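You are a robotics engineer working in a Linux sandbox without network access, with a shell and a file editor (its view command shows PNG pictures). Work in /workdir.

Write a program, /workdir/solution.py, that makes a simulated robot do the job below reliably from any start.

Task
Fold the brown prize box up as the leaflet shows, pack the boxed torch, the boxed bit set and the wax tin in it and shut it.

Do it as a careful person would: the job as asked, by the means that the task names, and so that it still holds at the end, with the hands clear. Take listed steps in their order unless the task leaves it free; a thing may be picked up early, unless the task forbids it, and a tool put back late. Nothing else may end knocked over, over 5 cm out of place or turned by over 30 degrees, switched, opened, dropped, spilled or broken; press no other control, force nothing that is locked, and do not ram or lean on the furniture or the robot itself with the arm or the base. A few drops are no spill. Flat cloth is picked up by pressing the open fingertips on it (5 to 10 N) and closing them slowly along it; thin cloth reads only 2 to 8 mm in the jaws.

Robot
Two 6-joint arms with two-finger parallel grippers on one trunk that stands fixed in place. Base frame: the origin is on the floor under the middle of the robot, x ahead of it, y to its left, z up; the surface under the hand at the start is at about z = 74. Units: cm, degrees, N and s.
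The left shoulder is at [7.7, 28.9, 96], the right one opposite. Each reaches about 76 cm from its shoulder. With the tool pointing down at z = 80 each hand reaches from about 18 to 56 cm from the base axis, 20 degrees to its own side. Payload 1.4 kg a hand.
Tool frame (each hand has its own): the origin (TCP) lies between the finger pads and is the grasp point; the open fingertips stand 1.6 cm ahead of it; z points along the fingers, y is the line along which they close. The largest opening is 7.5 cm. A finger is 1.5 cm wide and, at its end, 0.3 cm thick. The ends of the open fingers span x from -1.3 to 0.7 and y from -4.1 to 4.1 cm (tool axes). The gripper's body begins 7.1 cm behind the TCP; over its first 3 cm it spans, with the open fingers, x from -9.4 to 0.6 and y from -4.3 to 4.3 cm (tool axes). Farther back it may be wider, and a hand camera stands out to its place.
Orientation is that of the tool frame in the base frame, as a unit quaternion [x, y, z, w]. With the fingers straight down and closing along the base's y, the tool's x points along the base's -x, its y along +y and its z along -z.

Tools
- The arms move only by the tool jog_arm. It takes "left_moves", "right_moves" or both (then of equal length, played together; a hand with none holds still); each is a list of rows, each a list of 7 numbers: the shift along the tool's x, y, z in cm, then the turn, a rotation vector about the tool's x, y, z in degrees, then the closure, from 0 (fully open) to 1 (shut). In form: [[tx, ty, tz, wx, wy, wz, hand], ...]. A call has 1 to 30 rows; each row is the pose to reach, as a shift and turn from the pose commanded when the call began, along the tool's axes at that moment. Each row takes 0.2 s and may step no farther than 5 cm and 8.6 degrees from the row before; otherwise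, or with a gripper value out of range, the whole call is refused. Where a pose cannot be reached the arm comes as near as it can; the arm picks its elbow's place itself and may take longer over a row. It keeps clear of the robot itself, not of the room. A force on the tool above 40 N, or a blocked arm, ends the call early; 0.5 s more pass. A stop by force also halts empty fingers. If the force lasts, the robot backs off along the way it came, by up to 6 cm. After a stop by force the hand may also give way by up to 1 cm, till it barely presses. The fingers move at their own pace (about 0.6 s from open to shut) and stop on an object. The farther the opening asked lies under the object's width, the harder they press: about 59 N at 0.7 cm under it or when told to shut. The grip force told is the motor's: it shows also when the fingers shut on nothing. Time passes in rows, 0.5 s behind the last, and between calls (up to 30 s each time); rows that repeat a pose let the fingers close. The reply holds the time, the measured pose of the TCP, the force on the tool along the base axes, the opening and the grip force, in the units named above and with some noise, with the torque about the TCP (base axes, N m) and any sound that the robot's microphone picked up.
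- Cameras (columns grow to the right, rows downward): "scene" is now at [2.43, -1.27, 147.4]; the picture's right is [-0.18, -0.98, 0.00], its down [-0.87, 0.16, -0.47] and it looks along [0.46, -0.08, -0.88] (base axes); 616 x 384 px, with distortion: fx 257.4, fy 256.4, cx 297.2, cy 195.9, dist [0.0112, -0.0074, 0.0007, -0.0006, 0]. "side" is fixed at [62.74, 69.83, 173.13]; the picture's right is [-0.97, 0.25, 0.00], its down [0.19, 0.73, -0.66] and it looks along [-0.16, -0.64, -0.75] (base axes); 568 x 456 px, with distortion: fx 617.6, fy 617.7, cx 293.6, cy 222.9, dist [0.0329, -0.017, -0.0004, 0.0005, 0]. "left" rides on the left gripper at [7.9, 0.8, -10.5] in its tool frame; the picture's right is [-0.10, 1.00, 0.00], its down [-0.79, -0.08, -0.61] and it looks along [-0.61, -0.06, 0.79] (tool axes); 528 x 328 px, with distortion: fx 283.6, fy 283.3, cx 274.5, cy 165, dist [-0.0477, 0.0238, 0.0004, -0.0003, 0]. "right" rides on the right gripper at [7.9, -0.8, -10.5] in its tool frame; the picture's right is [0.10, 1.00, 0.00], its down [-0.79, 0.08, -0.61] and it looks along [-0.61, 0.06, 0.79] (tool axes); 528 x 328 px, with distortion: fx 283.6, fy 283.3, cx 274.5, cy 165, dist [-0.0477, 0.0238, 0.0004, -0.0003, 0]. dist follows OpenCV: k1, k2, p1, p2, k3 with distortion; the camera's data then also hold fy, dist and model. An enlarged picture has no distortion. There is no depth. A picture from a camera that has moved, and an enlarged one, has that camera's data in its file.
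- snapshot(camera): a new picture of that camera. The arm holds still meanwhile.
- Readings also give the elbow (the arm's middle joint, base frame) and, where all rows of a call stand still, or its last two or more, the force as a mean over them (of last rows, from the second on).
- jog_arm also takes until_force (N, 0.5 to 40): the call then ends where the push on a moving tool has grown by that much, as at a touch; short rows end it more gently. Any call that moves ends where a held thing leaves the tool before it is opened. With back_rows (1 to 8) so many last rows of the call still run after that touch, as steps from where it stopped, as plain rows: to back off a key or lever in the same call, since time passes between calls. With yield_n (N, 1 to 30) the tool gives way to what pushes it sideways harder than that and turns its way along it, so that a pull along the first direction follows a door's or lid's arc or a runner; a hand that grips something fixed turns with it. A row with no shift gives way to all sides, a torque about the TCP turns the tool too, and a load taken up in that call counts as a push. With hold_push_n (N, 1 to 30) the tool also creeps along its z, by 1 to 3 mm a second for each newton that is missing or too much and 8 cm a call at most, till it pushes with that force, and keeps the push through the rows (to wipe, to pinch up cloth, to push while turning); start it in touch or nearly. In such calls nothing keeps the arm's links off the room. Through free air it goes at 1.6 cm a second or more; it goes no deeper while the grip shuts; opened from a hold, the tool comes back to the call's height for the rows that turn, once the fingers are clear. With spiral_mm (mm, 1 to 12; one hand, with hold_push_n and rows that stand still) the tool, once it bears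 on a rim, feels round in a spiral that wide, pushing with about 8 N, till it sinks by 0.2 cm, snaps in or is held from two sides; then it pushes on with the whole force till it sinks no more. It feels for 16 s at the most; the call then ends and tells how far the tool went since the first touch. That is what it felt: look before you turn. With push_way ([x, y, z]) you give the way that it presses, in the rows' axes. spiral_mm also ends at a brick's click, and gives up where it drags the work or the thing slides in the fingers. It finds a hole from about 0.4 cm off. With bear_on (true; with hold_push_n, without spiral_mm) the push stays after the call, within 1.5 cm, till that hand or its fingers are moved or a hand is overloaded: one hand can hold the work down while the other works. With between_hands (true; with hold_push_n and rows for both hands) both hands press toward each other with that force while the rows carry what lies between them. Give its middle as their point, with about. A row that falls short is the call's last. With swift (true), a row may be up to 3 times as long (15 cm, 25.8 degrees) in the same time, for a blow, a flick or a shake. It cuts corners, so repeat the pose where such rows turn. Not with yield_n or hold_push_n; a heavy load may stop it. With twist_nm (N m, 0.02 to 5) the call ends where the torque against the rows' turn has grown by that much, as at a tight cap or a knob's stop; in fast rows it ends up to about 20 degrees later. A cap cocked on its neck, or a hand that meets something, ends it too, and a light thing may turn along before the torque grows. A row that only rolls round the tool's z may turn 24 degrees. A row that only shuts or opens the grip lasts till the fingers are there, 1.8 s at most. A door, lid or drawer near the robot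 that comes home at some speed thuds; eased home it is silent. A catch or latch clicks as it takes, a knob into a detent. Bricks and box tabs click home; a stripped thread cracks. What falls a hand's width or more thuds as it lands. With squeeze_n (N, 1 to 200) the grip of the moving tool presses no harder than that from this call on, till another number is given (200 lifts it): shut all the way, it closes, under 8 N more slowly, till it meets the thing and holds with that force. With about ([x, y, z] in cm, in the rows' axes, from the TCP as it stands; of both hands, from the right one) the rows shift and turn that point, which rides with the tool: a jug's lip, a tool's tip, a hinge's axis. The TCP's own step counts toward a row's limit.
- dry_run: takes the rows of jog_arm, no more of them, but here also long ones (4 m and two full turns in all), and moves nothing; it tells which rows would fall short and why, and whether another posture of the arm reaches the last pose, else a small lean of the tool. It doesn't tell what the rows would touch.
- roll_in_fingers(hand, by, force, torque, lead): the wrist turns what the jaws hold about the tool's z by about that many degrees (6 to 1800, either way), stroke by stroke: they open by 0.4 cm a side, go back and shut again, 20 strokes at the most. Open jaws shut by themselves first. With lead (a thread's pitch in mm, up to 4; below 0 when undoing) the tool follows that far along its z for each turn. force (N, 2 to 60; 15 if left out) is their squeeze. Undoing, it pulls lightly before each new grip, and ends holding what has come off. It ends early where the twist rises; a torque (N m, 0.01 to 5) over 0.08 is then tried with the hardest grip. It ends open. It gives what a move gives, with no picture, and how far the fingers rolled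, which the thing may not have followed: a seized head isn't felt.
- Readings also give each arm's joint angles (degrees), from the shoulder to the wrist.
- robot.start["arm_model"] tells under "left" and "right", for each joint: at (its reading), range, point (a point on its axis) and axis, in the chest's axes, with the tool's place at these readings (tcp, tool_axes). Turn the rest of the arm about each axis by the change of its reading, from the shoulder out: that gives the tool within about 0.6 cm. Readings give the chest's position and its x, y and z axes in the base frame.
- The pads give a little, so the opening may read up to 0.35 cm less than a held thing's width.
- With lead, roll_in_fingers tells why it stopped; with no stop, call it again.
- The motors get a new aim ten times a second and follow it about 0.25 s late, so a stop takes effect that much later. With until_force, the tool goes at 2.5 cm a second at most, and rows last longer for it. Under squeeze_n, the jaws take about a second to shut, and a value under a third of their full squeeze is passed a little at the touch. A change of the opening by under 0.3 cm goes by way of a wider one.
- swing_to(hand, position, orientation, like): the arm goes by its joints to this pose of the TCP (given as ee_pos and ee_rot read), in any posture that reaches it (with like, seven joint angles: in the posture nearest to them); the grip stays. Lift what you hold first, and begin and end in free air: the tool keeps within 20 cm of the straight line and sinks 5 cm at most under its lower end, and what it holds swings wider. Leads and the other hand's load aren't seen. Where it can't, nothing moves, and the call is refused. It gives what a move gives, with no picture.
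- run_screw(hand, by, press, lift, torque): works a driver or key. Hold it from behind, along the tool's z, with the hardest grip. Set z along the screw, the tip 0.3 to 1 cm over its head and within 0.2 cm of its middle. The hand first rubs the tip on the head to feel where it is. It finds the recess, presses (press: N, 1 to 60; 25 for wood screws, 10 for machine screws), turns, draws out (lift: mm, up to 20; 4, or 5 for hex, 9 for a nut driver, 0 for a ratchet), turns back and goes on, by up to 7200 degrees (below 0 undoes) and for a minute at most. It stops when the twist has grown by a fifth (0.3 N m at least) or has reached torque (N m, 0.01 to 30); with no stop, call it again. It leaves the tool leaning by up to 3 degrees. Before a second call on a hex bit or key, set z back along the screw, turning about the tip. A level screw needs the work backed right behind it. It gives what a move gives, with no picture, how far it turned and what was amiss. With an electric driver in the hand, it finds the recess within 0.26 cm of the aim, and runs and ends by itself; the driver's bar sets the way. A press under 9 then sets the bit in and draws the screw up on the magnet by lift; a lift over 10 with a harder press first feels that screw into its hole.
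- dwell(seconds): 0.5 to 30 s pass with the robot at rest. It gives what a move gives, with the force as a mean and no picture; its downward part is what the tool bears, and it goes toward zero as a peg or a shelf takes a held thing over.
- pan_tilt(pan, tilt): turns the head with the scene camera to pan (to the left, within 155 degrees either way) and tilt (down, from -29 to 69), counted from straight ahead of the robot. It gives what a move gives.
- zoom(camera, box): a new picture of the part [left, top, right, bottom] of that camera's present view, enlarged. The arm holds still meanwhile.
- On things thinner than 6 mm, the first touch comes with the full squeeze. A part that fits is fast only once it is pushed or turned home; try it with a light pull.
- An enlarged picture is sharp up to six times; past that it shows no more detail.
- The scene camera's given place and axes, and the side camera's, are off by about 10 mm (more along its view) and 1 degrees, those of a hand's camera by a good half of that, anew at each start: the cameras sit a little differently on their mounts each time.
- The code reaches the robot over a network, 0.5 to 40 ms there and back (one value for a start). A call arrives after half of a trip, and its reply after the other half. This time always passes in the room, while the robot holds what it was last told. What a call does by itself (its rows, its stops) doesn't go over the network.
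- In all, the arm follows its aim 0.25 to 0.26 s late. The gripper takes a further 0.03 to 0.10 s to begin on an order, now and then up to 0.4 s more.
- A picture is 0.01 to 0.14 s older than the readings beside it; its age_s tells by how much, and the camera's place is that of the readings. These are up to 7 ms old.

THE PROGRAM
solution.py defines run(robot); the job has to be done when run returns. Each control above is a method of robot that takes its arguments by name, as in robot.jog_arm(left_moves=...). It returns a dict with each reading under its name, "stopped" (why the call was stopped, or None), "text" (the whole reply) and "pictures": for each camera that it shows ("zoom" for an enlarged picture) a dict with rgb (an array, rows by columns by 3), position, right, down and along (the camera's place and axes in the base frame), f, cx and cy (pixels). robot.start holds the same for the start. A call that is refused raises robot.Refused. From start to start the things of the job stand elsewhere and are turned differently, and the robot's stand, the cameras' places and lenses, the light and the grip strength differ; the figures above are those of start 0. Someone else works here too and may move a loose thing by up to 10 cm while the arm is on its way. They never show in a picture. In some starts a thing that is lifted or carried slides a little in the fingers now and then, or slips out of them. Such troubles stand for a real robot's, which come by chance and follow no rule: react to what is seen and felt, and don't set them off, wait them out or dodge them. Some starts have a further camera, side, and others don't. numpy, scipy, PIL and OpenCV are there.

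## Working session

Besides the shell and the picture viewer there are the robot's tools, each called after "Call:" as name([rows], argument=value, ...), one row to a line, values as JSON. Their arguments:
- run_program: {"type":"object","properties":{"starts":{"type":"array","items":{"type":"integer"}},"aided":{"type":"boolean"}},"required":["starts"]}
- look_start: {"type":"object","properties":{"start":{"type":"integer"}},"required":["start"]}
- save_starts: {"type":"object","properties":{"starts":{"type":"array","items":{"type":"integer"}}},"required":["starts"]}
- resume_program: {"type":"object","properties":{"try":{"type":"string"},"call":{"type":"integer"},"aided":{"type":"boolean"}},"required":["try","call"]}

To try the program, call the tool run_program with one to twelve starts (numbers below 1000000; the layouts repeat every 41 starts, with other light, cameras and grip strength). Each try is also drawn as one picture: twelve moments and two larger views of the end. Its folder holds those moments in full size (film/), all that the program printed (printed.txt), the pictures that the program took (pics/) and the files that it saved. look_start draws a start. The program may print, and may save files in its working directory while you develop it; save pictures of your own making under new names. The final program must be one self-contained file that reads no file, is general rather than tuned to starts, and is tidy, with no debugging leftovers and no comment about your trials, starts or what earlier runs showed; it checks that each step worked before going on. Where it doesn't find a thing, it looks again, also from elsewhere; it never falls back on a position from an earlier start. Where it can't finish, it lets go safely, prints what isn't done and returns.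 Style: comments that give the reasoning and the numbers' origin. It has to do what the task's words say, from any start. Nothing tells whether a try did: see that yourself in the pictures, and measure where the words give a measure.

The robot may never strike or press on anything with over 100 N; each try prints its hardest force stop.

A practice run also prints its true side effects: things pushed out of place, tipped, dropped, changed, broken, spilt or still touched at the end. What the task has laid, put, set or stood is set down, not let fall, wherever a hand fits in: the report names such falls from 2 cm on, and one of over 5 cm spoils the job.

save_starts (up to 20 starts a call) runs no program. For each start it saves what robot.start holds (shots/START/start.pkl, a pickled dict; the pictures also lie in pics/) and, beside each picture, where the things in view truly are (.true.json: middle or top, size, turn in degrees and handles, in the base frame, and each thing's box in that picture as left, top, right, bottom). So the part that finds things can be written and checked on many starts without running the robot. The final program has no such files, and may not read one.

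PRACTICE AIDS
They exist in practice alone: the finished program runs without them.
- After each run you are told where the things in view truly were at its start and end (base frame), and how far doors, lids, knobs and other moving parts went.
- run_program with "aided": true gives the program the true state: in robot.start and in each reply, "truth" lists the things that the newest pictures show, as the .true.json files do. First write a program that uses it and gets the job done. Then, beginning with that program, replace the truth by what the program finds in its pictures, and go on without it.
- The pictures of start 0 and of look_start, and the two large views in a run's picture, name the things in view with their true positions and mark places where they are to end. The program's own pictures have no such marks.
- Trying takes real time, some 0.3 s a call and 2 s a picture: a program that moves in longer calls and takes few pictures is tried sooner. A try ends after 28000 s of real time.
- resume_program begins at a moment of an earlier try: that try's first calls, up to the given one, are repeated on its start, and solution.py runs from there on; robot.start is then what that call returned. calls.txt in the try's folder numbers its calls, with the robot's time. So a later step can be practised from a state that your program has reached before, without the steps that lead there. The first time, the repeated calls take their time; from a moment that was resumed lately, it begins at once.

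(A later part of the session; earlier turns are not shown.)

Call:
run_program(starts=[91,103,65,111,53,67,59,66,44,46,48,43], aided=true)

```text
start 91: the program ran to its end; ended at 1483 s after 724 calls; force stops 1, the hardest at 40 N; side effects: none; picture: runs/097_start91/film.png
truly, at the start (base frame, cm): brown prize box middle [31.5, -35.4, 74.1], turned 131.0 degrees; boxed torch middle [65.2, -20.0, 75.3], turned -86.0 degrees; brown prize box inside top [31.4, -35.5, 74.3], turned 131.0 degrees; boxed bit set middle [53.9, -22.6, 75.0], turned 162.0 degrees; wax tin middle [41.8, -9.8, 75.0], turned 122.0 degrees; brown prize box back wall middle [24.2, -41.8, 74.1], turned to -0.0 degrees (shut 90.0, open 0.0); brown prize box right side middle [24.4, -27.3, 74.1], turned to 0.0 degrees (shut 90.0, open 0.0); brown prize box right back ear middle [17.2, -33.7, 74.1], turned to 0.0 degrees (shut 90.0, open 0.0); brown prize box front wall middle [38.8, -29.0, 74.1], turned to -0.0 degrees (shut 90.0, open 0.0); brown prize box left side middle [38.6, -43.5, 74.1], turned to 0.0 degrees (shut 90.0, open 0.0); brown prize box left back ear middle [31.3, -49.8, 74.1], turned to 0.0 degrees (shut 90.0, open 0.0); brown prize box wall top middle [40.6, -27.4, 74.1], turned to 0.0 degrees (shut 90.0, open 0.0); brown prize box right front ear middle [31.9, -20.8, 74.1], turned to -0.0 degrees (shut 90.0, open 0.0); brown prize box lid middle [17.3, -47.9, 74.1], turned to 0.0 degrees (shut 90.0, open 0.0); box leaflet middle [45.5, -54.5, 87.3], turned -139.0 degrees; brown prize box inner wall middle [42.4, -25.9, 74.1], turned to 0.0 degrees (shut 90.0, open 0.0)
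truly, at the end (base frame, cm): brown prize box middle [34.9, -11.5, 74.1], turned -167.0 degrees; boxed torch middle [35.8, -8.5, 75.6], turned 27.0 degrees; brown prize box inside top [35.0, -11.7, 74.3], turned -167.0 degrees; boxed bit set middle [37.7, -14.1, 75.3], turned 12.0 degrees; wax tin middle [31.4, -15.7, 75.3], turned -127.0 degrees; box leaflet middle [45.5, -54.5, 87.3], turned -139.0 degrees; brown prize box right back ear middle [30.5, -20.1, 76.2], turned to 90.1 degrees (shut 90.0, open 0.0); brown prize box back wall middle [36.7, -19.0, 76.2], turned to 90.6 degrees (shut 90.0, open 0.0); brown prize box right lid wing middle [26.9, -13.7, 76.4], turned to 87.4 degrees (shut 90.0, open 0.0); brown prize box right side middle [26.5, -13.6, 76.2], turned to 90.1 degrees (shut 90.0, open 0.0)
truly, parts that move: brown prize box back wall turns from 90 (shut) to 0 (open) degrees: -0 at the start, -0.5 to 90.7 on the way, 90.6 at the end; brown prize box right side turns from 90 (shut) to 0 (open) degrees: 0 at the start, 0 to 136.8 on the way, 90.1 at the end; brown prize box right back ear turns from 90 (shut) to 0 (open) degrees: 0 at the start, -3.3 to 156.9 on the way, 90.1 at the end; brown prize box front wall turns from 90 (shut) to 0 (open) degrees: -0 at the start, -0.1 to 92 on the way, 89.3 at the end; brown prize box left side turns from 90 (shut) to 0 (open) degrees: 0 at the start, 0 to 141 on the way, 88.8 at the end; brown prize box left back ear turns from 90 (shut) to 0 (open) degrees: 0 at the start, -10.4 to 151.7 on the way, 92.5 at the end; brown prize box wall top turns from 90 (shut) to 0 (open) degrees: 0 at the start, -0.2 to 87.8 on the way, 85.4 at the end; brown prize box right front ear turns from 90 (shut) to 0 (open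) degrees: -0 at the start, -3.2 to 144.8 on the way, 89.5 at the end
 fe fe fe mo liNS mo beNS mo liFS beFS mo liFS beFS mo beNFE beFFE beFFE mo crIW mo roFW mo beNBE beNBE beFBE beFBE liNW beNW liFW mo beFW liLF beLF mo liL raBW mo paBT paBBS paWT shL DONE
end call 724 t 1483.0 cpu 155

start 103: the program ran to its end; ended at 1371 s after 667 calls; force stops 0; side effects: none; picture: runs/097_start103/film.png
truly, at the start (base frame, cm): brown prize box middle [26.7, -31.7, 74.1], turned 155.0 degrees; boxed torch middle [63.3, -27.1, 75.3], turned 128.0 degrees; brown prize box inside top [26.6, -31.9, 74.3], turned 155.0 degrees; boxed bit set middle [44.1, -11.5, 75.0], turned 61.0 degrees; wax tin middle [52.7, -8.2, 75.0], turned -16.0 degrees; brown prize box back wall middle [22.6, -40.6, 74.1], turned to -0.0 degrees (shut 90.0, open 0.0); brown prize box left back ear middle [32.3, -45.0, 74.1], turned to 0.0 degrees (shut 90.0, open 0.0); brown prize box left side middle [36.4, -36.2, 74.1], turned to 0.0 degrees (shut 90.0, open 0.0); box leaflet middle [49.3, -50.0, 87.3], turned -133.0 degrees; brown prize box left lid wing middle [27.5, -53.3, 74.1], turned to 0.0 degrees (shut 90.0, open 0.0); brown prize box lid middle [18.7, -48.9, 74.1], turned to 0.0 degrees (shut 90.0, open 0.0); brown prize box front wall middle [30.7, -22.9, 74.1], turned to -0.0 degrees (shut 90.0, open 0.0); brown prize box left front ear middle [40.5, -27.2, 74.1], turned to -0.0 degrees (shut 90.0, open 0.0); brown prize box right side middle [16.9, -27.2, 74.1], turned to 0.0 degrees (shut 90.0, open 0.0); brown prize box wall top middle [31.7, -20.7, 74.1], turned to 0.0 degrees (shut 90.0, open 0.0); brown prize box inner wall middle [32.7, -18.6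, 74.1], turned to 0.0 degrees (shut 90.0, open 0.0)
truly, at the end (base frame, cm): brown prize box middle [36.0, -9.3, 74.1], turned -165.0 degrees; boxed torch middle [37.2, -7.0, 75.6], turned 179.0 degrees; brown prize box inside top [36.1, -9.5, 74.3], turned -165.0 degrees; boxed bit set middle [39.5, -12.4, 75.3], turned 0.0 degrees; wax tin middle [32.3, -12.7, 75.3], turned 176.0 degrees; box leaflet middle [49.3, -50.0, 87.3], turned -133.0 degrees; brown prize box right back ear middle [31.8, -18.0, 76.2], turned to 90.0 degrees (shut 90.0, open 0.0)
truly, parts that move: brown prize box back wall turns from 90 (shut) to 0 (open) degrees: -0 at the start, -1.2 to 90.7 on the way, 90.6 at the end; brown prize box left back ear turns from 90 (shut) to 0 (open) degrees: 0 at the start, -3.9 to 148.3 on the way, 91.6 at the end; brown prize box left side turns from 90 (shut) to 0 (open) degrees: 0 at the start, 0 to 137.1 on the way, 88.8 at the end; brown prize box left lid wing turns from 90 (shut) to 0 (open) degrees: 0 at the start, 0 to 134.3 on the way, 87.3 at the end; brown prize box lid turns from 90 (shut) to 0 (open) degrees: 0 at the start, -1.2 to 92.1 on the way, 92.1 at the end; brown prize box front wall turns from 90 (shut) to 0 (open) degrees: -0 at the start, -0.1 to 91.5 on the way, 89.3 at the end; brown prize box left front ear turns from 90 (shut) to 0 (open) degrees: -0 at the start, -3.7 to 140.4 on the way, 89.5 at the end; brown prize box right side turns from 90 (shut) to 0 (open) degrees: 0 at the start, 0 to 136.9 on the way, 89.1 at the end
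 fe fe fe fe liNS beNS mo liFS beFS beNFE beFFE beFFE mo crIW mo roFW beNBE beNBE beFBE beFBE liNW beNW liFW mo beFW liLF beLF liL raBW paBT!N paBT!N mo paBT paBBS paWT shL DONE
end call 667 t 1370.8 cpu 341

start 65: the program ran to its end; ended at 839 s after 447 calls; force stops 1, the hardest at 40 N; side effects: none; picture: runs/097_start65/film.png
truly, at the start (base frame, cm): brown prize box middle [41.2, -23.9, 74.1], turned 176.0 degrees; boxed torch middle [62.7, 13.4, 75.3], turned -24.0 degrees; brown prize box inside top [41.2, -24.1, 74.3], turned 176.0 degrees; boxed bit set middle [39.9, 13.1, 75.0], turned 117.0 degrees; wax tin middle [44.9, 4.4, 75.0], turned 63.0 degrees; steel ball middle [42.3, 22.0, 75.9], turned -90.0 degrees; steel ball middle [42.3, 26.0, 75.9], turned -90.0 degrees; teal cell middle [46.5, 23.8, 75.7], turned -90.0 degrees; thumb nut middle [35.2, 29.5, 74.6], turned -90.0 degrees; brown prize box right front ear middle [31.2, -13.3, 74.1], turned to -0.0 degrees (shut 90.0, open 0.0); steel ball middle [42.3, 30.0, 75.9], turned -90.0 degrees; brown prize box right side middle [30.5, -23.2, 74.1], turned to 0.0 degrees (shut 90.0, open 0.0); brown prize box front wall middle [41.9, -14.2, 74.1], turned to -0.0 degrees (shut 90.0, open 0.0); brown prize box inner wall middle [42.2, -9.5, 74.1], turned to 0.0 degrees (shut 90.0, open 0.0); brown prize box wall top middle [42.1, -11.8, 74.1], turned to 0.0 degrees (shut 90.0, open 0.0); steel ball middle [42.3, 34.0, 75.9], turned -90.0 degrees
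truly, at the end (base frame, cm): brown prize box middle [37.4, -7.7, 74.1], turned 177.0 degrees; boxed torch middle [62.7, 13.4, 75.3], turned -24.0 degrees; brown prize box inside top [37.4, -7.9, 74.3], turned 177.0 degrees; boxed bit set middle [56.7, -46.6, 75.0], turned -80.0 degrees; wax tin middle [52.9, -55.1, 75.0], turned 52.0 degrees; thumb nut middle [35.2, 35.5, 74.6], turned -90.0 degrees; thumb nut middle [35.2, 29.5, 74.6], turned -90.0 degrees; brown prize box right lid wing middle [26.5, -26.3, 74.2], turned to 0.3 degrees (shut 90.0, open 0.0); brown prize box lid flap middle [35.8, -35.4, 74.2], turned to 0.4 degrees (shut 90.0, open 0.0); steel ball middle [42.3, 34.0, 75.9], turned -90.0 degrees; steel ball middle [42.3, 30.0, 75.9], turned -90.0 degrees; brown prize box lid middle [36.3, -26.6, 74.2], turned to -0.1 degrees (shut 90.0, open 0.0); steel ball middle [42.3, 26.0, 75.9], turned -90.0 degrees; brown prize box right back ear middle [27.4, -16.8, 76.0], turned to -0.8 degrees (shut 90.0, open 0.0); teal cell middle [46.5, 32.2, 75.7], turned -90.0 degrees; steel ball middle [42.3, 22.0, 75.9], turned -90.0 degrees
truly, parts that move: brown prize box right front ear turns from 90 (shut) to 0 (open) degrees: -0 at the start, -2.9 to 144.5 on the way, 80.5 at the end; brown prize box right side turns from 90 (shut) to 0 (open) degrees: 0 at the start, 0 to 136.6 on the way, 66.8 at the end; brown prize box front wall turns from 90 (shut) to 0 (open) degrees: -0 at the start, -0.2 to 92.5 on the way, 12.9 at the end; brown prize box inner wall turns from 90 (shut) to 0 (open) degrees: 0 at the start, -0.4 to 114.6 on the way, 33 at the end; brown prize box wall top turns from 90 (shut) to 0 (open) degrees: 0 at the start, -2.1 to 14.5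 on the way, 5 at the end; brown prize box right back ear turns from 90 (shut) to 0 (open) degrees: 0 at the start, -3.1 to 0.4 on the way, -0.8 at the end; brown prize box right lid wing turns from 90 (shut) to 0 (open) degrees: 0 at the start, 0 to 0.4 on the way, 0.3 at the end; brown prize box back wall turns from 90 (shut) to 0 (open) degrees: -0 at the start, -1.3 to 0.4 on the way, 0.1 at the end
 fe!M fe fe fe liNS beNS liFS beFS beNFE beFFE beFFE crIW roFW mo raFW raFW raFW GAVE UP could not raise the front wall
end call 447 t 838.4 cpu 81

start 111: the program ran to its end; ended at 1094 s after 559 calls; force stops 1, the hardest at 40 N; side effects: none; picture: runs/097_start111/film.png
truly, at the start (base frame, cm): brown prize box middle [49.6, -19.4, 74.1], turned 150.0 degrees; boxed torch middle [65.6, 5.3, 75.3], turned -149.0 degrees; brown prize box inside top [49.5, -19.6, 74.3], turned 150.0 degrees; boxed bit set middle [51.4, 5.2, 75.0], turned -19.0 degrees; wax tin middle [39.6, 7.7, 75.0], turned 117.0 degrees; steel ball middle [47.3, 22.0, 75.9], turned -90.0 degrees; brown prize box right front ear middle [45.3, -5.5, 74.1], turned to -0.0 degrees (shut 90.0, open 0.0); brown prize box right back ear middle [35.5, -22.3, 74.1], turned to 0.0 degrees (shut 90.0, open 0.0); steel ball middle [47.3, 26.0, 75.9], turned -90.0 degrees; brown prize box right side middle [40.3, -14.0, 74.1], turned to 0.0 degrees (shut 90.0, open 0.0); thumb nut middle [40.2, 29.5, 74.6], turned -90.0 degrees; teal cell middle [51.5, 23.8, 75.7], turned -90.0 degrees; brown prize box right lid wing middle [31.4, -31.1, 74.1], turned to 0.0 degrees (shut 90.0, open 0.0); steel ball middle [47.3, 30.0, 75.9], turned -90.0 degrees; brown prize box back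 wall middle [44.6, -27.8, 74.1], turned to -0.0 degrees (shut 90.0, open 0.0); thumb nut middle [40.2, 35.5, 74.6], turned -90.0 degrees
truly, at the end (base frame, cm): brown prize box middle [39.7, -5.5, 74.1], turned -171.0 degrees; boxed torch middle [41.5, -2.6, 75.6], turned 175.0 degrees; brown prize box inside top [39.7, -5.7, 74.3], turned -171.0 degrees; boxed bit set middle [36.4, -7.5, 75.3], turned -6.0 degrees; wax tin middle [43.7, -8.9, 75.3], turned -27.0 degrees; thumb nut middle [40.2, 35.5, 74.6], turned -90.0 degrees; thumb nut middle [40.2, 29.5, 74.6], turned -90.0 degrees; steel ball middle [47.3, 34.0, 75.9], turned -90.0 degrees; steel ball middle [47.3, 30.0, 75.9], turned -90.0 degrees; steel ball middle [47.3, 26.0, 75.9], turned -90.0 degrees; brown prize box right back ear middle [34.6, -13.7, 76.2], turned to 90.4 degrees (shut 90.0, open 0.0); steel ball middle [47.3, 22.0, 75.9], turned -90.0 degrees; teal cell middle [51.5, 32.2, 75.7], turned -90.0 degrees; brown prize box back wall middle [40.9, -13.1, 76.2], turned to 89.3 degrees (shut 90.0, open 0.0); teal cell middle [51.5, 23.8, 75.7], turned -90.0 degrees; brown prize box right lid wing middle [31.6, -7.2, 76.4], turned to 87.3 degrees (shut 90.0, open 0.0)
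truly, parts that move: brown prize box right front ear turns from 90 (shut) to 0 (open) degrees: -0 at the start, -2.2 to 143.6 on the way, 89.5 at the end; brown prize box right back ear turns from 90 (shut) to 0 (open) degrees: 0 at the start, -2.3 to 150.3 on the way, 90.4 at the end; brown prize box right side turns from 90 (shut) to 0 (open) degrees: 0 at the start, 0 to 136.1 on the way, 89.2 at the end; brown prize box right lid wing turns from 90 (shut) to 0 (open) degrees: 0 at the start, 0 to 118 on the way, 87.3 at the end; brown prize box back wall turns from 90 (shut) to 0 (open) degrees: -0 at the start, -0.7 to 90.7 on the way, 89.3 at the end; brown prize box lid flap turns from 90 (shut) to 0 (open) degrees: 0 at the start, 0 to 141.3 on the way, 86.7 at the end; brown prize box lid turns from 90 (shut) to 0 (open) degrees: -0 at the start, -1.6 to 93.4 on the way, 93.4 at the end; brown prize box left lid wing turns from 90 (shut) to 0 (open) degrees: 0 at the start, 0 to 135 on the way, 86.3 at the end
 mo liNS mo beNS mo beNS liFS beFS beNFE beFFE beFFE crIW roFW mo beNBE beFBE beFBE liNW mo beNW liFW beFW liLF beLF liL raBW paBT paBBS paWT shL DONE
end call 559 t 1093.7 cpu 105

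start 53: the program ran to its end; ended at 1246 s after 625 calls; force stops 1, the hardest at 40 N; side effects: none; picture: runs/097_start53/film.png
truly, at the start (base frame, cm): brown prize box middle [41.4, -19.1, 74.1], turned -160.0 degrees; boxed torch middle [48.9, 20.2, 75.3], turned 10.0 degrees; brown prize box inside top [41.4, -19.3, 74.3], turned -160.0 degrees; boxed bit set middle [48.3, 9.0, 75.0], turned -77.0 degrees; wax tin middle [38.5, 5.4, 75.0], turned -42.0 degrees; brown prize box right front ear middle [28.0, -13.5, 74.1], turned to -0.0 degrees (shut 90.0, open 0.0); brown prize box right side middle [31.3, -22.8, 74.1], turned to 0.0 degrees (shut 90.0, open 0.0); brown prize box front wall middle [38.1, -10.0, 74.1], turned to -0.0 degrees (shut 90.0, open 0.0); brown prize box wall top middle [37.2, -7.7, 74.1], turned to 0.0 degrees (shut 90.0, open 0.0); brown prize box inner wall middle [36.4, -5.5, 74.1], turned to 0.0 degrees (shut 90.0, open 0.0); brown prize box right back ear middle [34.6, -31.9, 74.1], turned to 0.0 degrees (shut 90.0, open 0.0); brown prize box back wall middle [44.7, -28.3, 74.1], turned to -0.0 degrees (shut 90.0, open 0.0); brown prize box left front ear middle [48.1, -6.2, 74.1], turned to -0.0 degrees (shut 90.0, open 0.0); steel ball middle [42.3, 32.0, 75.9], turned -90.0 degrees; brown prize box left side middle [51.5, -15.5, 74.1], turned to 0.0 degrees (shut 90.0, open 0.0); brown prize box right lid wing middle [38.8, -40.5, 74.1], turned to 0.0 degrees (shut 90.0, open 0.0)
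truly, at the end (base frame, cm): brown prize box middle [37.2, -6.4, 74.1], turned -170.0 degrees; boxed torch middle [37.7, -4.0, 75.6], turned -5.0 degrees; brown prize box inside top [37.2, -6.6, 74.3], turned -170.0 degrees; boxed bit set middle [33.5, -10.2, 75.3], turned -79.0 degrees; wax tin middle [41.4, -10.4, 75.3], turned -43.0 degrees; thumb nut middle [35.2, 39.5, 74.6], turned -90.0 degrees; thumb nut middle [35.2, 45.5, 74.6], turned -90.0 degrees; steel ball middle [42.3, 36.0, 75.9], turned -90.0 degrees; steel ball middle [42.3, 32.0, 75.9], turned -90.0 degrees; steel ball middle [42.3, 40.0, 75.9], turned -90.0 degrees; steel ball middle [42.3, 44.0, 75.9], turned -90.0 degrees; brown prize box right back ear middle [32.2, -14.7, 76.2], turned to 89.8 degrees (shut 90.0, open 0.0); teal cell middle [46.5, 33.8, 75.7], turned -90.0 degrees; teal cell middle [46.5, 42.2, 75.7], turned -90.0 degrees; brown prize box back wall middle [38.5, -13.9, 76.2], turned to 90.5 degrees (shut 90.0, open 0.0); control board middle [51.4, 38.0, 76.8], turned -90.0 degrees
truly, parts that move: brown prize box right front ear turns from 90 (shut) to 0 (open) degrees: -0 at the start, -3.8 to 144.5 on the way, 89.5 at the end; brown prize box right side turns from 90 (shut) to 0 (open) degrees: 0 at the start, 0 to 137.3 on the way, 89.7 at the end; brown prize box front wall turns from 90 (shut) to 0 (open) degrees: -0 at the start, -0.2 to 91.6 on the way, 89.3 at the end; brown prize box wall top turns from 90 (shut) to 0 (open) degrees: 0 at the start, -0.3 to 83.5 on the way, 82.2 at the end; brown prize box inner wall turns from 90 (shut) to 0 (open) degrees: 0 at the start, -1.2 to 122.6 on the way, 96.7 at the end; brown prize box right back ear turns from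 90 (shut) to 0 (open) degrees: 0 at the start, -4 to 148.3 on the way, 89.8 at the end; brown prize box back wall turns from 90 (shut) to 0 (open) degrees: -0 at the start, -0.6 to 90.7 on the way, 90.5 at the end; brown prize box left front ear turns from 90 (shut) to 0 (open) degrees: -0 at the start, -4 to 148.6 on the way, 89.5 at the end
 mo liNS mo beNS mo beNS mo liFS mo beFS beNFE beFFE!N mo beFFE beFFE crIW mo roFW mo beNBE beFBE beFBE liNW beNW liFW beFW liLF mo liLF mo beLF liL raBW paBT paBBS paWT shL DONE
end call 623 t 1245.6 cpu 125

start 67: the program ran to its end; ended at 1254 s after 657 calls; force stops 0; side effects: none; picture: runs/097_start67/film.png
truly, at the start (base frame, cm): brown prize box middle [34.5, -9.1, 74.1], turned 172.0 degrees; boxed torch middle [46.2, 27.4, 75.3], turned 19.0 degrees; brown prize box inside top [34.5, -9.2, 74.3], turned 172.0 degrees; boxed bit set middle [24.1, 23.3, 75.0], turned 112.0 degrees; wax tin middle [35.0, 27.1, 75.0], turned 174.0 degrees; brown prize box right side middle [23.9, -7.6, 74.1], turned to 0.0 degrees (shut 90.0, open 0.0); steel ball middle [32.3, 37.0, 75.9], turned -90.0 degrees; brown prize box right front ear middle [25.3, 2.2, 74.1], turned to -0.0 degrees (shut 90.0, open 0.0); brown prize box front wall middle [35.8, 0.6, 74.1], turned to -0.0 degrees (shut 90.0, open 0.0); brown prize box wall top middle [36.2, 2.9, 74.1], turned to 0.0 degrees (shut 90.0, open 0.0); steel ball middle [32.3, 41.0, 75.9], turned -90.0 degrees; teal cell middle [36.5, 38.8, 75.7], turned -90.0 degrees; brown prize box inner wall middle [36.5, 5.3, 74.1], turned to 0.0 degrees (shut 90.0, open 0.0); brown prize box right back ear middle [22.6, -17.2, 74.1], turned to 0.0 degrees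 (shut 90.0, open 0.0); steel ball middle [32.3, 45.0, 75.9], turned -90.0 degrees; brown prize box back wall middle [33.2, -18.7, 74.1], turned to -0.0 degrees (shut 90.0, open 0.0)
truly, at the end (base frame, cm): brown prize box middle [33.2, -4.3, 74.1], turned -168.0 degrees; boxed torch middle [33.5, -8.4, 75.6], turned -4.0 degrees; brown prize box inside top [33.3, -4.5, 74.3], turned -168.0 degrees; boxed bit set middle [36.9, -1.9, 75.3], turned 103.0 degrees; wax tin middle [28.5, -2.6, 75.3], turned 119.0 degrees; steel ball middle [32.3, 37.0, 75.9], turned -90.0 degrees; steel ball middle [32.3, 41.0, 75.9], turned -90.0 degrees; steel ball middle [32.3, 45.0, 75.9], turned -90.0 degrees; teal cell middle [36.5, 38.8, 75.7], turned -90.0 degrees; thumb nut middle [25.2, 44.5, 74.6], turned -90.0 degrees; steel ball middle [32.3, 49.0, 75.9], turned -90.0 degrees; teal cell middle [36.5, 47.2, 75.7], turned -90.0 degrees; thumb nut middle [25.2, 50.5, 74.6], turned -90.0 degrees; control board middle [41.4, 43.0, 76.8], turned -90.0 degrees; parts rest middle [40.5, 43.0, 74.8], turned -90.0 degrees; cell cover middle [47.3, 43.0, 75.9], turned -90.0 degrees
truly, parts that move: brown prize box right side turns from 90 (shut) to 0 (open) degrees: 0 at the start, 0 to 135.7 on the way, 88.8 at the end; brown prize box right front ear turns from 90 (shut) to 0 (open) degrees: -0 at the start, -1.7 to 143.8 on the way, 89.5 at the end; brown prize box front wall turns from 90 (shut) to 0 (open) degrees: -0 at the start, -0.1 to 91 on the way, 89.3 at the end; brown prize box wall top turns from 90 (shut) to 0 (open) degrees: 0 at the start, -0.3 to 84 on the way, 82.8 at the end; brown prize box inner wall turns from 90 (shut) to 0 (open) degrees: 0 at the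 start, -0.9 to 124 on the way, 96.1 at the end; brown prize box right back ear turns from 90 (shut) to 0 (open) degrees: 0 at the start, -1.8 to 156 on the way, 91.9 at the end; brown prize box back wall turns from 90 (shut) to 0 (open) degrees: -0 at the start, -0.7 to 90.7 on the way, 90.6 at the end; brown prize box lid flap turns from 90 (shut) to 0 (open) degrees: 0 at the start, 0 to 132.9 on the way, 88.3 at the end
 mo liNS beNS!N mo beNS mo liFS beFS beNFE!N mo beNFE beFFE beFFE crIW roFW!N mo roFW mo beNBE beNBE beFBE beFBE liNW beNW liFW beFW liLF beLF liL raBW paBT paBBS!M paBBS paWT shL!T shL!T mo shL DONE
end call 657 t 1254.0 cpu 165

start 59: the program ran to its end; ended at 1188 s after 619 calls; force stops 1, the hardest at 40 N; side effects: none; picture: runs/097_start59/film.png
truly, at the start (base frame, cm): brown prize box middle [41.5, -15.0, 74.1], turned 180.0 degrees; boxed torch middle [44.2, 17.5, 75.3], turned -172.0 degrees; brown prize box inside top [41.5, -15.2, 74.3], turned 180.0 degrees; boxed bit set middle [50.6, 8.4, 75.0], turned -101.0 degrees; wax tin middle [58.8, 17.4, 75.0], turned 27.0 degrees; brown prize box right side middle [30.8, -15.0, 74.1], turned to 0.0 degrees (shut 90.0, open 0.0); brown prize box right front ear middle [30.9, -5.1, 74.1], turned to -0.0 degrees (shut 90.0, open 0.0); steel ball middle [42.3, 27.0, 75.9], turned -90.0 degrees; brown prize box front wall middle [41.6, -5.3, 74.1], turned to -0.0 degrees (shut 90.0, open 0.0); brown prize box wall top middle [41.6, -2.9, 74.1], turned to 0.0 degrees (shut 90.0, open 0.0); steel ball middle [42.3, 31.0, 75.9], turned -90.0 degrees; brown prize box inner wall middle [41.6, -0.6, 74.1], turned to 0.0 degrees (shut 90.0, open 0.0); brown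 prize box right back ear middle [30.8, -24.7, 74.1], turned to 0.0 degrees (shut 90.0, open 0.0); teal cell middle [46.5, 28.8, 75.7], turned -90.0 degrees; brown prize box back wall middle [41.5, -24.8, 74.1], turned to -0.0 degrees (shut 90.0, open 0.0); thumb nut middle [35.2, 34.5, 74.6], turned -90.0 degrees
truly, at the end (base frame, cm): brown prize box middle [34.2, -4.4, 74.1], turned -169.0 degrees; boxed torch middle [34.1, -8.2, 75.6], turned 176.0 degrees; brown prize box inside top [34.2, -4.6, 74.3], turned -169.0 degrees; boxed bit set middle [37.6, -2.2, 75.3], turned 102.0 degrees; wax tin middle [29.6, -2.1, 75.3], turned 81.0 degrees; thumb nut middle [35.2, 34.5, 74.6], turned -90.0 degrees; thumb nut middle [35.2, 40.5, 74.6], turned -90.0 degrees; steel ball middle [42.3, 35.0, 75.9], turned -90.0 degrees; steel ball middle [42.3, 39.0, 75.9], turned -90.0 degrees; steel ball middle [42.3, 31.0, 75.9], turned -90.0 degrees; steel ball middle [42.3, 27.0, 75.9], turned -90.0 degrees; teal cell middle [46.5, 37.2, 75.7], turned -90.0 degrees; teal cell middle [46.5, 28.8, 75.7], turned -90.0 degrees; brown prize box right back ear middle [29.4, -12.8, 76.2], turned to 90.0 degrees (shut 90.0, open 0.0); brown prize box back wall middle [35.7, -11.9, 76.2], turned to 90.6 degrees (shut 90.0, open 0.0); control board middle [51.4, 33.0, 76.8], turned -90.0 degrees
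truly, parts that move: brown prize box right side turns from 90 (shut) to 0 (open) degrees: 0 at the start, 0 to 136.9 on the way, 89.2 at the end; brown prize box right front ear turns from 90 (shut) to 0 (open) degrees: -0 at the start, -3.3 to 147.3 on the way, 89.5 at the end; brown prize box front wall turns from 90 (shut) to 0 (open) degrees: -0 at the start, -0 to 92.1 on the way, 89.3 at the end; brown prize box wall top turns from 90 (shut) to 0 (open) degrees: 0 at the start, -0.1 to 86 on the way, 84.8 at the end; brown prize box inner wall turns from 90 (shut) to 0 (open) degrees: 0 at the start, -1.1 to 121.3 on the way, 94.2 at the end; brown prize box right back ear turns from 90 (shut) to 0 (open) degrees: 0 at the start, -3.5 to 148.5 on the way, 90 at the end; brown prize box back wall turns from 90 (shut) to 0 (open) degrees: -0 at the start, -0.6 to 90.7 on the way, 90.6 at the end; brown prize box right lid wing turns from 90 (shut) to 0 (open) degrees: 0 at the start, 0 to 125.2 on the way, 86.5 at the end
 liNS beNS mo beNS liFS beFS beNFE beNFE beFFE beFFE crIW roFW!T roFW mo beNBE beFBE beFBE liNW beNW liFW beFW liLF beLF liL raBW paBT paBBS paWT shL DONE
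end call 619 t 1188.1 cpu 115

start 66: the program ran to its end; ended at 1205 s after 622 calls; force stops 1, the hardest at 40 N; side effects: none; picture: runs/097_start66/film.png
truly, at the start (base frame, cm): brown prize box middle [41.7, -22.6, 74.1], turned -150.0 degrees; boxed torch middle [41.6, 9.5, 75.3], turned -106.0 degrees; brown prize box inside top [41.8, -22.8, 74.3], turned -150.0 degrees; boxed bit set middle [49.6, 3.4, 75.0], turned -110.0 degrees; wax tin middle [30.8, 21.6, 75.0], turned -73.0 degrees; steel ball middle [37.3, 44.0, 75.9], turned -90.0 degrees; steel ball middle [37.3, 40.0, 75.9], turned -90.0 degrees; thumb nut middle [30.2, 45.5, 74.6], turned -90.0 degrees; teal cell middle [41.5, 42.2, 75.7], turned -90.0 degrees; thumb nut middle [30.2, 39.5, 74.6], turned -90.0 degrees; steel ball middle [37.3, 36.0, 75.9], turned -90.0 degrees; brown prize box right side middle [32.5, -28.1, 74.1], turned to 0.0 degrees (shut 90.0, open 0.0); control board middle [46.4, 38.0, 76.8], turned -90.0 degrees; brown prize box right front ear middle [27.5, -19.5, 74.1], turned to -0.0 degrees (shut 90.0, open 0.0); teal cell middle [41.5, 33.8, 75.7], turned -90.0 degrees; parts rest middle [45.5, 38.0, 74.8], turned -90.0 degrees
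truly, at the end (base frame, cm): brown prize box middle [35.2, -6.0, 74.1], turned -171.0 degrees; boxed torch middle [34.1, -3.5, 75.6], turned -155.0 degrees; brown prize box inside top [35.2, -6.2, 74.3], turned -171.0 degrees; boxed bit set middle [37.9, -7.8, 75.3], turned -171.0 degrees; wax tin middle [31.4, -11.2, 75.3], turned 84.0 degrees; thumb nut middle [30.2, 39.5, 74.6], turned -90.0 degrees; thumb nut middle [30.2, 45.5, 74.6], turned -90.0 degrees; steel ball middle [37.3, 40.0, 75.9], turned -90.0 degrees; steel ball middle [37.3, 44.0, 75.9], turned -90.0 degrees; steel ball middle [37.3, 36.0, 75.9], turned -90.0 degrees; steel ball middle [37.3, 32.0, 75.9], turned -90.0 degrees; teal cell middle [41.5, 42.2, 75.7], turned -90.0 degrees; teal cell middle [41.5, 33.8, 75.7], turned -90.0 degrees; brown prize box right back ear middle [30.1, -14.3, 76.2], turned to 90.0 degrees (shut 90.0, open 0.0); control board middle [46.4, 38.0, 76.8], turned -90.0 degrees; parts rest middle [45.5, 38.0, 74.8], turned -90.0 degrees
truly, parts that move: brown prize box right side turns from 90 (shut) to 0 (open) degrees: 0 at the start, 0 to 137.1 on the way, 89.6 at the end; brown prize box right front ear turns from 90 (shut) to 0 (open) degrees: -0 at the start, -3.5 to 144.5 on the way, 89.5 at the end; brown prize box right back ear turns from 90 (shut) to 0 (open) degrees: 0 at the start, -3.6 to 146.8 on the way, 90 at the end; brown prize box front wall turns from 90 (shut) to 0 (open) degrees: -0 at the start, -0.2 to 91.7 on the way, 89.3 at the end; brown prize box wall top turns from 90 (shut) to 0 (open) degrees: 0 at the start, -0.3 to 90 on the way, 87.5 at the end; brown prize box inner wall turns from 90 (shut) to 0 (open) degrees: 0 at the start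, -2.5 to 123.4 on the way, 91.5 at the end; brown prize box left front ear turns from 90 (shut) to 0 (open) degrees: -0 at the start, -16.5 to 145.3 on the way, 89.5 at the end; brown prize box left side turns from 90 (shut) to 0 (open) degrees: 0 at the start, 0 to 143.8 on the way, 89 at the end
 mo liNS mo beNS mo beNS!T mo liFS mo beFS beNFE beFFE beFFE crIW roFW mo beNBE beFBE mo beFBE liNW beNW mo liFW mo beFW liLF beLF liL raBW paBT paBBS paWT shL DONE
end call 622 t 1205.1 cpu 115

start 44: the program ran to its end; ended at 1122 s after 547 calls; force stops 0; side effects: none; picture: runs/097_start44/film.png
truly, at the start (base frame, cm): brown prize box middle [44.1, -9.5, 74.1], turned 164.0 degrees; boxed torch middle [60.5, 13.4, 75.3], turned -9.0 degrees; brown prize box inside top [44.1, -9.6, 74.3], turned 164.0 degrees; boxed bit set middle [48.6, 12.7, 75.0], turned 90.0 degrees; wax tin middle [38.0, 15.5, 75.0], turned -103.0 degrees; steel ball middle [42.3, 27.0, 75.9], turned -90.0 degrees; steel ball middle [42.3, 31.0, 75.9], turned -90.0 degrees; teal cell middle [46.5, 28.8, 75.7], turned -90.0 degrees; brown prize box right front ear middle [36.6, 3.0, 74.1], turned to -0.0 degrees (shut 90.0, open 0.0); thumb nut middle [35.2, 34.5, 74.6], turned -90.0 degrees; steel ball middle [42.3, 35.0, 75.9], turned -90.0 degrees; brown prize box inner wall middle [48.1, 4.4, 74.1], turned to 0.0 degrees (shut 90.0, open 0.0); brown prize box right side middle [33.8, -6.5, 74.1], turned to 0.0 degrees (shut 90.0, open 0.0); brown prize box right back ear middle [31.2, -15.8, 74.1], turned to 0.0 degrees (shut 90.0, open 0.0); control board middle [51.4, 33.0, 76.8], turned -90.0 degrees; steel ball middle [42.3, 39.0, 75.9], turned -90.0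 degrees
truly, at the end (base frame, cm): brown prize box middle [34.9, -6.0, 74.1], turned -170.0 degrees; boxed torch middle [37.3, -9.2, 75.6], turned 24.0 degrees; brown prize box inside top [34.9, -6.2, 74.3], turned -170.0 degrees; boxed bit set middle [30.6, -4.8, 75.3], turned -155.0 degrees; wax tin middle [37.4, -2.7, 75.3], turned -161.0 degrees; thumb nut middle [35.2, 34.5, 74.6], turned -90.0 degrees; thumb nut middle [35.2, 40.5, 74.6], turned -90.0 degrees; steel ball middle [42.3, 35.0, 75.9], turned -90.0 degrees; steel ball middle [42.3, 39.0, 75.9], turned -90.0 degrees; steel ball middle [42.3, 31.0, 75.9], turned -90.0 degrees; steel ball middle [42.3, 27.0, 75.9], turned -90.0 degrees; teal cell middle [46.5, 37.2, 75.7], turned -90.0 degrees; teal cell middle [46.5, 28.8, 75.7], turned -90.0 degrees; brown prize box right back ear middle [29.9, -14.3, 76.2], turned to 89.9 degrees (shut 90.0, open 0.0); control board middle [51.4, 33.0, 76.8], turned -90.0 degrees; brown prize box back wall middle [36.2, -13.6, 76.2], turned to 90.5 degrees (shut 90.0, open 0.0)
truly, parts that move: brown prize box right front ear turns from 90 (shut) to 0 (open) degrees: -0 at the start, -3.5 to 143.6 on the way, 89.5 at the end; brown prize box inner wall turns from 90 (shut) to 0 (open) degrees: 0 at the start, -1 to 121.5 on the way, 93.6 at the end; brown prize box right side turns from 90 (shut) to 0 (open) degrees: 0 at the start, 0 to 137.1 on the way, 89 at the end; brown prize box right back ear turns from 90 (shut) to 0 (open) degrees: 0 at the start, -3.7 to 157.6 on the way, 89.9 at the end; brown prize box lid flap turns from 90 (shut) to 0 (open) degrees: 0 at the start, 0 to 142.3 on the way, 88.2 at the end; brown prize box right lid wing turns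 from 90 (shut) to 0 (open) degrees: 0 at the start, 0 to 125.4 on the way, 87.3 at the end; brown prize box lid turns from 90 (shut) to 0 (open) degrees: 0 at the start, -1.1 to 92.1 on the way, 92.1 at the end; brown prize box front wall turns from 90 (shut) to 0 (open) degrees: -0 at the start, -0.1 to 91.4 on the way, 89.3 at the end
 mo liNS mo beNS mo beNS liFS beFS beNFE beFFE beFFE crIW roFW mo beNBE beNBE beFBE beFBE liNW beNW liFW beFW liLF beLF liL raBW paBT paBBS paWT shL DONE
end call 547 t 1121.8 cpu 110

start 46: the program ran to its end; ended at 376 s after 203 calls; force stops 0; side effects: prize left side is still touched; picture: runs/097_start46/film.png
truly, at the start (base frame, cm): brown prize box middle [44.5, -18.5, 74.1], turned 177.0 degrees; boxed torch middle [57.9, 14.8, 75.3], turned -135.0 degrees; brown prize box inside top [44.5, -18.6, 74.3], turned 177.0 degrees; boxed bit set middle [42.7, 14.7, 75.0], turned 172.0 degrees; wax tin middle [44.6, 4.7, 75.0], turned 171.0 degrees; brown prize box right side middle [33.8, -17.9, 74.1], turned to 0.0 degrees (shut 90.0, open 0.0); brown prize box right front ear middle [34.3, -8.1, 74.1], turned to -0.0 degrees (shut 90.0, open 0.0); brown prize box right back ear middle [33.3, -27.6, 74.1], turned to 0.0 degrees (shut 90.0, open 0.0); brown prize box front wall middle [45.0, -8.7, 74.1], turned to -0.0 degrees (shut 90.0, open 0.0); brown prize box wall top middle [45.1, -6.4, 74.1], turned to 0.0 degrees (shut 90.0, open 0.0); brown prize box inner wall middle [45.2, -4.0, 74.1], turned to 0.0 degrees (shut 90.0, open 0.0); steel ball middle [47.3, 27.0, 75.9], turned -90.0 degrees; brown prize box back wall middle [44.0, -28.2, 74.1], turned to -0.0 degrees (shut 90.0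, open 0.0); thumb nut middle [40.2, 34.5, 74.6], turned -90.0 degrees; steel ball middle [47.3, 31.0, 75.9], turned -90.0 degrees; brown prize box right lid wing middle [33.8, -37.2, 74.1], turned to 0.0 degrees (shut 90.0, open 0.0)
truly, at the end (base frame, cm): brown prize box middle [21.0, -10.5, 9.2], turned -6.0 degrees; boxed torch middle [57.9, 14.8, 75.3], turned -135.0 degrees; boxed bit set middle [42.7, 14.7, 75.0], turned 172.0 degrees; wax tin middle [44.6, 4.7, 75.0], turned 171.0 degrees; thumb nut middle [40.2, 34.5, 74.6], turned -90.0 degrees; thumb nut middle [40.2, 40.5, 74.6], turned -90.0 degrees; steel ball middle [47.3, 35.0, 75.9], turned -90.0 degrees; steel ball middle [47.3, 39.0, 75.9], turned -90.0 degrees; steel ball middle [47.3, 31.0, 75.9], turned -90.0 degrees; steel ball middle [47.3, 27.0, 75.9], turned -90.0 degrees; teal cell middle [51.5, 37.2, 75.7], turned -90.0 degrees; teal cell middle [51.5, 28.8, 75.7], turned -90.0 degrees; control board middle [56.4, 33.0, 76.8], turned -90.0 degrees; parts rest middle [55.5, 33.0, 74.8], turned -90.0 degrees; cell cover middle [62.3, 33.0, 75.9], turned -90.0 degrees
truly, parts that move: brown prize box right side turns from 90 (shut) to 0 (open) degrees: 0 at the start, 0 to 138 on the way, 81.1 at the end; brown prize box right front ear turns from 90 (shut) to 0 (open) degrees: -0 at the start, -4.9 to -0 on the way, -0.9 at the end; brown prize box right back ear turns from 90 (shut) to 0 (open) degrees: 0 at the start, -5.1 to 0.1 on the way, -0.9 at the end; brown prize box front wall turns from 90 (shut) to 0 (open) degrees: -0 at the start, -0 to 0.5 on the way, 0.1 at the end; brown prize box wall top turns from 90 (shut) to 0 (open) degrees: 0 at the start, 0 to 0 on the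 way, -0 at the end; brown prize box inner wall turns from 90 (shut) to 0 (open) degrees: 0 at the start, 0 to 0 on the way, -0 at the end; brown prize box back wall turns from 90 (shut) to 0 (open) degrees: -0 at the start, -0.1 to 0.2 on the way, -0 at the end; brown prize box right lid wing turns from 90 (shut) to 0 (open) degrees: 0 at the start, 0 to 0.2 on the way, 0.1 at the end
 mo liNS mo beNS mo liFS beNS beFS GAVE UP the box was not found
end call 203 t 374.5 cpu 28

start 48: the program ran to its end; ended at 1277 s after 703 calls; force stops 2, the hardest at 40 N; side effects: none; picture: runs/097_start48/film.png
truly, at the start (base frame, cm): brown prize box middle [43.5, -7.5, 74.1], turned -177.0 degrees; boxed torch middle [53.2, 10.6, 75.3], turned -22.0 degrees; brown prize box inside top [43.5, -7.6, 74.3], turned -177.0 degrees; boxed bit set middle [38.7, 13.6, 75.0], turned -152.0 degrees; wax tin middle [57.6, 19.9, 75.0], turned -107.0 degrees; brown prize box right side middle [32.8, -8.0, 74.1], turned to 0.0 degrees (shut 90.0, open 0.0); brown prize box right front ear middle [32.3, 1.9, 74.1], turned to -0.0 degrees (shut 90.0, open 0.0); brown prize box right back ear middle [33.2, -17.6, 74.1], turned to 0.0 degrees (shut 90.0, open 0.0); steel ball middle [42.3, 32.0, 75.9], turned -90.0 degrees; brown prize box inner wall middle [42.8, 7.0, 74.1], turned to 0.0 degrees (shut 90.0, open 0.0); brown prize box wall top middle [42.9, 4.6, 74.1], turned to 0.0 degrees (shut 90.0, open 0.0); brown prize box front wall middle [43.0, 2.3, 74.1], turned to -0.0 degrees (shut 90.0, open 0.0); steel ball middle [42.3, 36.0, 75.9], turned -90.0 degrees; brown prize box back wall middle [43.9, -17.2, 74.1], turned to -0.0 degrees (shut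 90.0, open 0.0); brown prize box right lid wing middle [34.6, -27.1, 74.1], turned to 0.0 degrees (shut 90.0, open 0.0); thumb nut middle [35.2, 39.5, 74.6], turned -90.0 degrees
truly, at the end (base frame, cm): brown prize box middle [36.5, -5.5, 74.1], turned -168.0 degrees; boxed torch middle [36.0, -9.4, 75.6], turned -4.0 degrees; brown prize box inside top [36.5, -5.7, 74.3], turned -168.0 degrees; boxed bit set middle [40.3, -3.1, 75.3], turned 101.0 degrees; wax tin middle [33.8, -3.6, 75.3], turned -66.0 degrees; thumb nut middle [35.2, 39.5, 74.6], turned -90.0 degrees; thumb nut middle [35.2, 45.5, 74.6], turned -90.0 degrees; steel ball middle [42.3, 36.0, 75.9], turned -90.0 degrees; steel ball middle [42.3, 32.0, 75.9], turned -90.0 degrees; steel ball middle [42.3, 40.0, 75.9], turned -90.0 degrees; steel ball middle [42.3, 44.0, 75.9], turned -90.0 degrees; teal cell middle [46.5, 33.8, 75.7], turned -90.0 degrees; teal cell middle [46.5, 42.2, 75.7], turned -90.0 degrees; brown prize box right back ear middle [31.7, -13.9, 76.2], turned to 91.7 degrees (shut 90.0, open 0.0); control board middle [51.4, 38.0, 76.8], turned -90.0 degrees; parts rest middle [50.5, 38.0, 74.8], turned -90.0 degrees
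truly, parts that move: brown prize box right side turns from 90 (shut) to 0 (open) degrees: 0 at the start, 0 to 137.7 on the way, 88.8 at the end; brown prize box right front ear turns from 90 (shut) to 0 (open) degrees: -0 at the start, -4.5 to 143.1 on the way, 89.5 at the end; brown prize box right back ear turns from 90 (shut) to 0 (open) degrees: 0 at the start, -4.7 to 158.5 on the way, 91.7 at the end; brown prize box inner wall turns from 90 (shut) to 0 (open) degrees: 0 at the start, -2.5 to 123.2 on the way, 92.6 at the end; brown prize box wall top turns from 90 (shut) to 0 (open) degrees: 0 at the start, -0.2 to 87.9 on the way, 86.3 at the end; brown prize box front wall turns from 90 (shut) to 0 (open) degrees: -0 at the start, -0 to 93.2 on the way, 89.3 at the end; brown prize box back wall turns from 90 (shut) to 0 (open) degrees: -0 at the start, -0.6 to 90.7 on the way, 90.6 at the end; brown prize box right lid wing turns from 90 (shut) to 0 (open) degrees: 0 at the start, 0 to 114.8 on the way, 86.1 at the end
 mo liNS beNS beNS liFS beFS!N mo beFS beNFE beFFE beFFE crIW roFW!T roFW roFW mo beNBE beNBE beFBE beFBE liNW beNW!T beNW liFW beFW liLF beLF liL raBW paBT paBBS paWT shL DONE
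end call 703 t 1276.8 cpu 121

start 43: the program ran to its end; ended at 1186 s after 615 calls; force stops 0; side effects: none; picture: runs/097_start43/film.png
truly, at the start (base frame, cm): brown prize box middle [36.6, -7.3, 74.1], turned -177.0 degrees; boxed torch middle [52.9, 19.3, 75.3], turned 51.0 degrees; brown prize box inside top [36.6, -7.4, 74.3], turned -177.0 degrees; boxed bit set middle [33.6, 14.9, 75.0], turned 17.0 degrees; wax tin middle [23.4, 13.2, 75.0], turned -109.0 degrees; steel ball middle [32.3, 32.0, 75.9], turned -90.0 degrees; brown prize box right side middle [25.9, -7.8, 74.1], turned to 0.0 degrees (shut 90.0, open 0.0); brown prize box back wall middle [37.2, -17.0, 74.1], turned to -0.0 degrees (shut 90.0, open 0.0); brown prize box right back ear middle [26.5, -17.5, 74.1], turned to 0.0 degrees (shut 90.0, open 0.0); teal cell middle [36.5, 33.8, 75.7], turned -90.0 degrees; steel ball middle [32.3, 36.0, 75.9], turned -90.0 degrees; brown prize box front wall middle [36.1, 2.5, 74.1], turned to -0.0 degrees (shut 90.0, open 0.0); brown prize box right front ear middle [25.4, 2.0, 74.1], turned to -0.0 degrees (shut 90.0, open 0.0); brown prize box wall top middle [36.0, 4.8, 74.1], turned to 0.0 degrees (shut 90.0, open 0.0); brown prize box inner wall middle [35.9, 7.2, 74.1], turned to 0.0 degrees (shut 90.0, open 0.0); brown prize box left side middle [47.3, -6.7, 74.1], turned to 0.0 degrees (shut 90.0, open 0.0)
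truly, at the end (base frame, cm): brown prize box middle [36.9, -2.2, 74.1], turned -171.0 degrees; boxed torch middle [39.6, -5.6, 75.6], turned 25.0 degrees; brown prize box inside top [36.9, -2.3, 74.3], turned -171.0 degrees; boxed bit set middle [33.2, -1.1, 75.3], turned 25.0 degrees; wax tin middle [40.4, 1.5, 75.3], turned -137.0 degrees; steel ball middle [32.3, 36.0, 75.9], turned -90.0 degrees; steel ball middle [32.3, 40.0, 75.9], turned -90.0 degrees; steel ball middle [32.3, 32.0, 75.9], turned -90.0 degrees; thumb nut middle [25.2, 39.5, 74.6], turned -90.0 degrees; steel ball middle [32.3, 44.0, 75.9], turned -90.0 degrees; teal cell middle [36.5, 33.8, 75.7], turned -90.0 degrees; thumb nut middle [25.2, 45.5, 74.6], turned -90.0 degrees; teal cell middle [36.5, 42.2, 75.7], turned -90.0 degrees; control board middle [41.4, 38.0, 76.8], turned -90.0 degrees; parts rest middle [40.5, 38.0, 74.8], turned -90.0 degrees; cell cover middle [47.3, 38.0, 75.9], turned -90.0 degrees
truly, parts that move: brown prize box right side turns from 90 (shut) to 0 (open) degrees: 0 at the start, 0 to 135.4 on the way, 88.9 at the end; brown prize box back wall turns from 90 (shut) to 0 (open) degrees: -0 at the start, -0.3 to 90.7 on the way, 90.6 at the end; brown prize box right back ear turns from 90 (shut) to 0 (open) degrees: 0 at the start, -1.4 to 154.8 on the way, 91.1 at the end; brown prize box front wall turns from 90 (shut) to 0 (open) degrees: -0 at the start, -0.1 to 91.6 on the way, 89.3 at the end; brown prize box right front ear turns from 90 (shut) to 0 (open) degrees: -0 at the start, -1.4 to 144 on the way, 89.5 at the end; brown prize box wall top turns from 90 (shut) to 0 (open) degrees: 0 at the start, -0.3 to 89 on the way, 86 at the end; brown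 prize box inner wall turns from 90 (shut) to 0 (open) degrees: 0 at the start, -1.2 to 122.1 on the way, 93 at the end; brown prize box left side turns from 90 (shut) to 0 (open) degrees: 0 at the start, 0 to 137.4 on the way, 88.8 at the end
 mo liNS beNS!N mo beNS mo liFS beFS beNFE!N mo beNFE beFFE beFFE crIW roFW mo beNBE beNBE beFBE beFBE liNW beNW liFW beFW liLF beLF liL raBW paBT!T paBT paBBS paWT shL!T shL DONE
end call 615 t 1185.5 cpu 150
```

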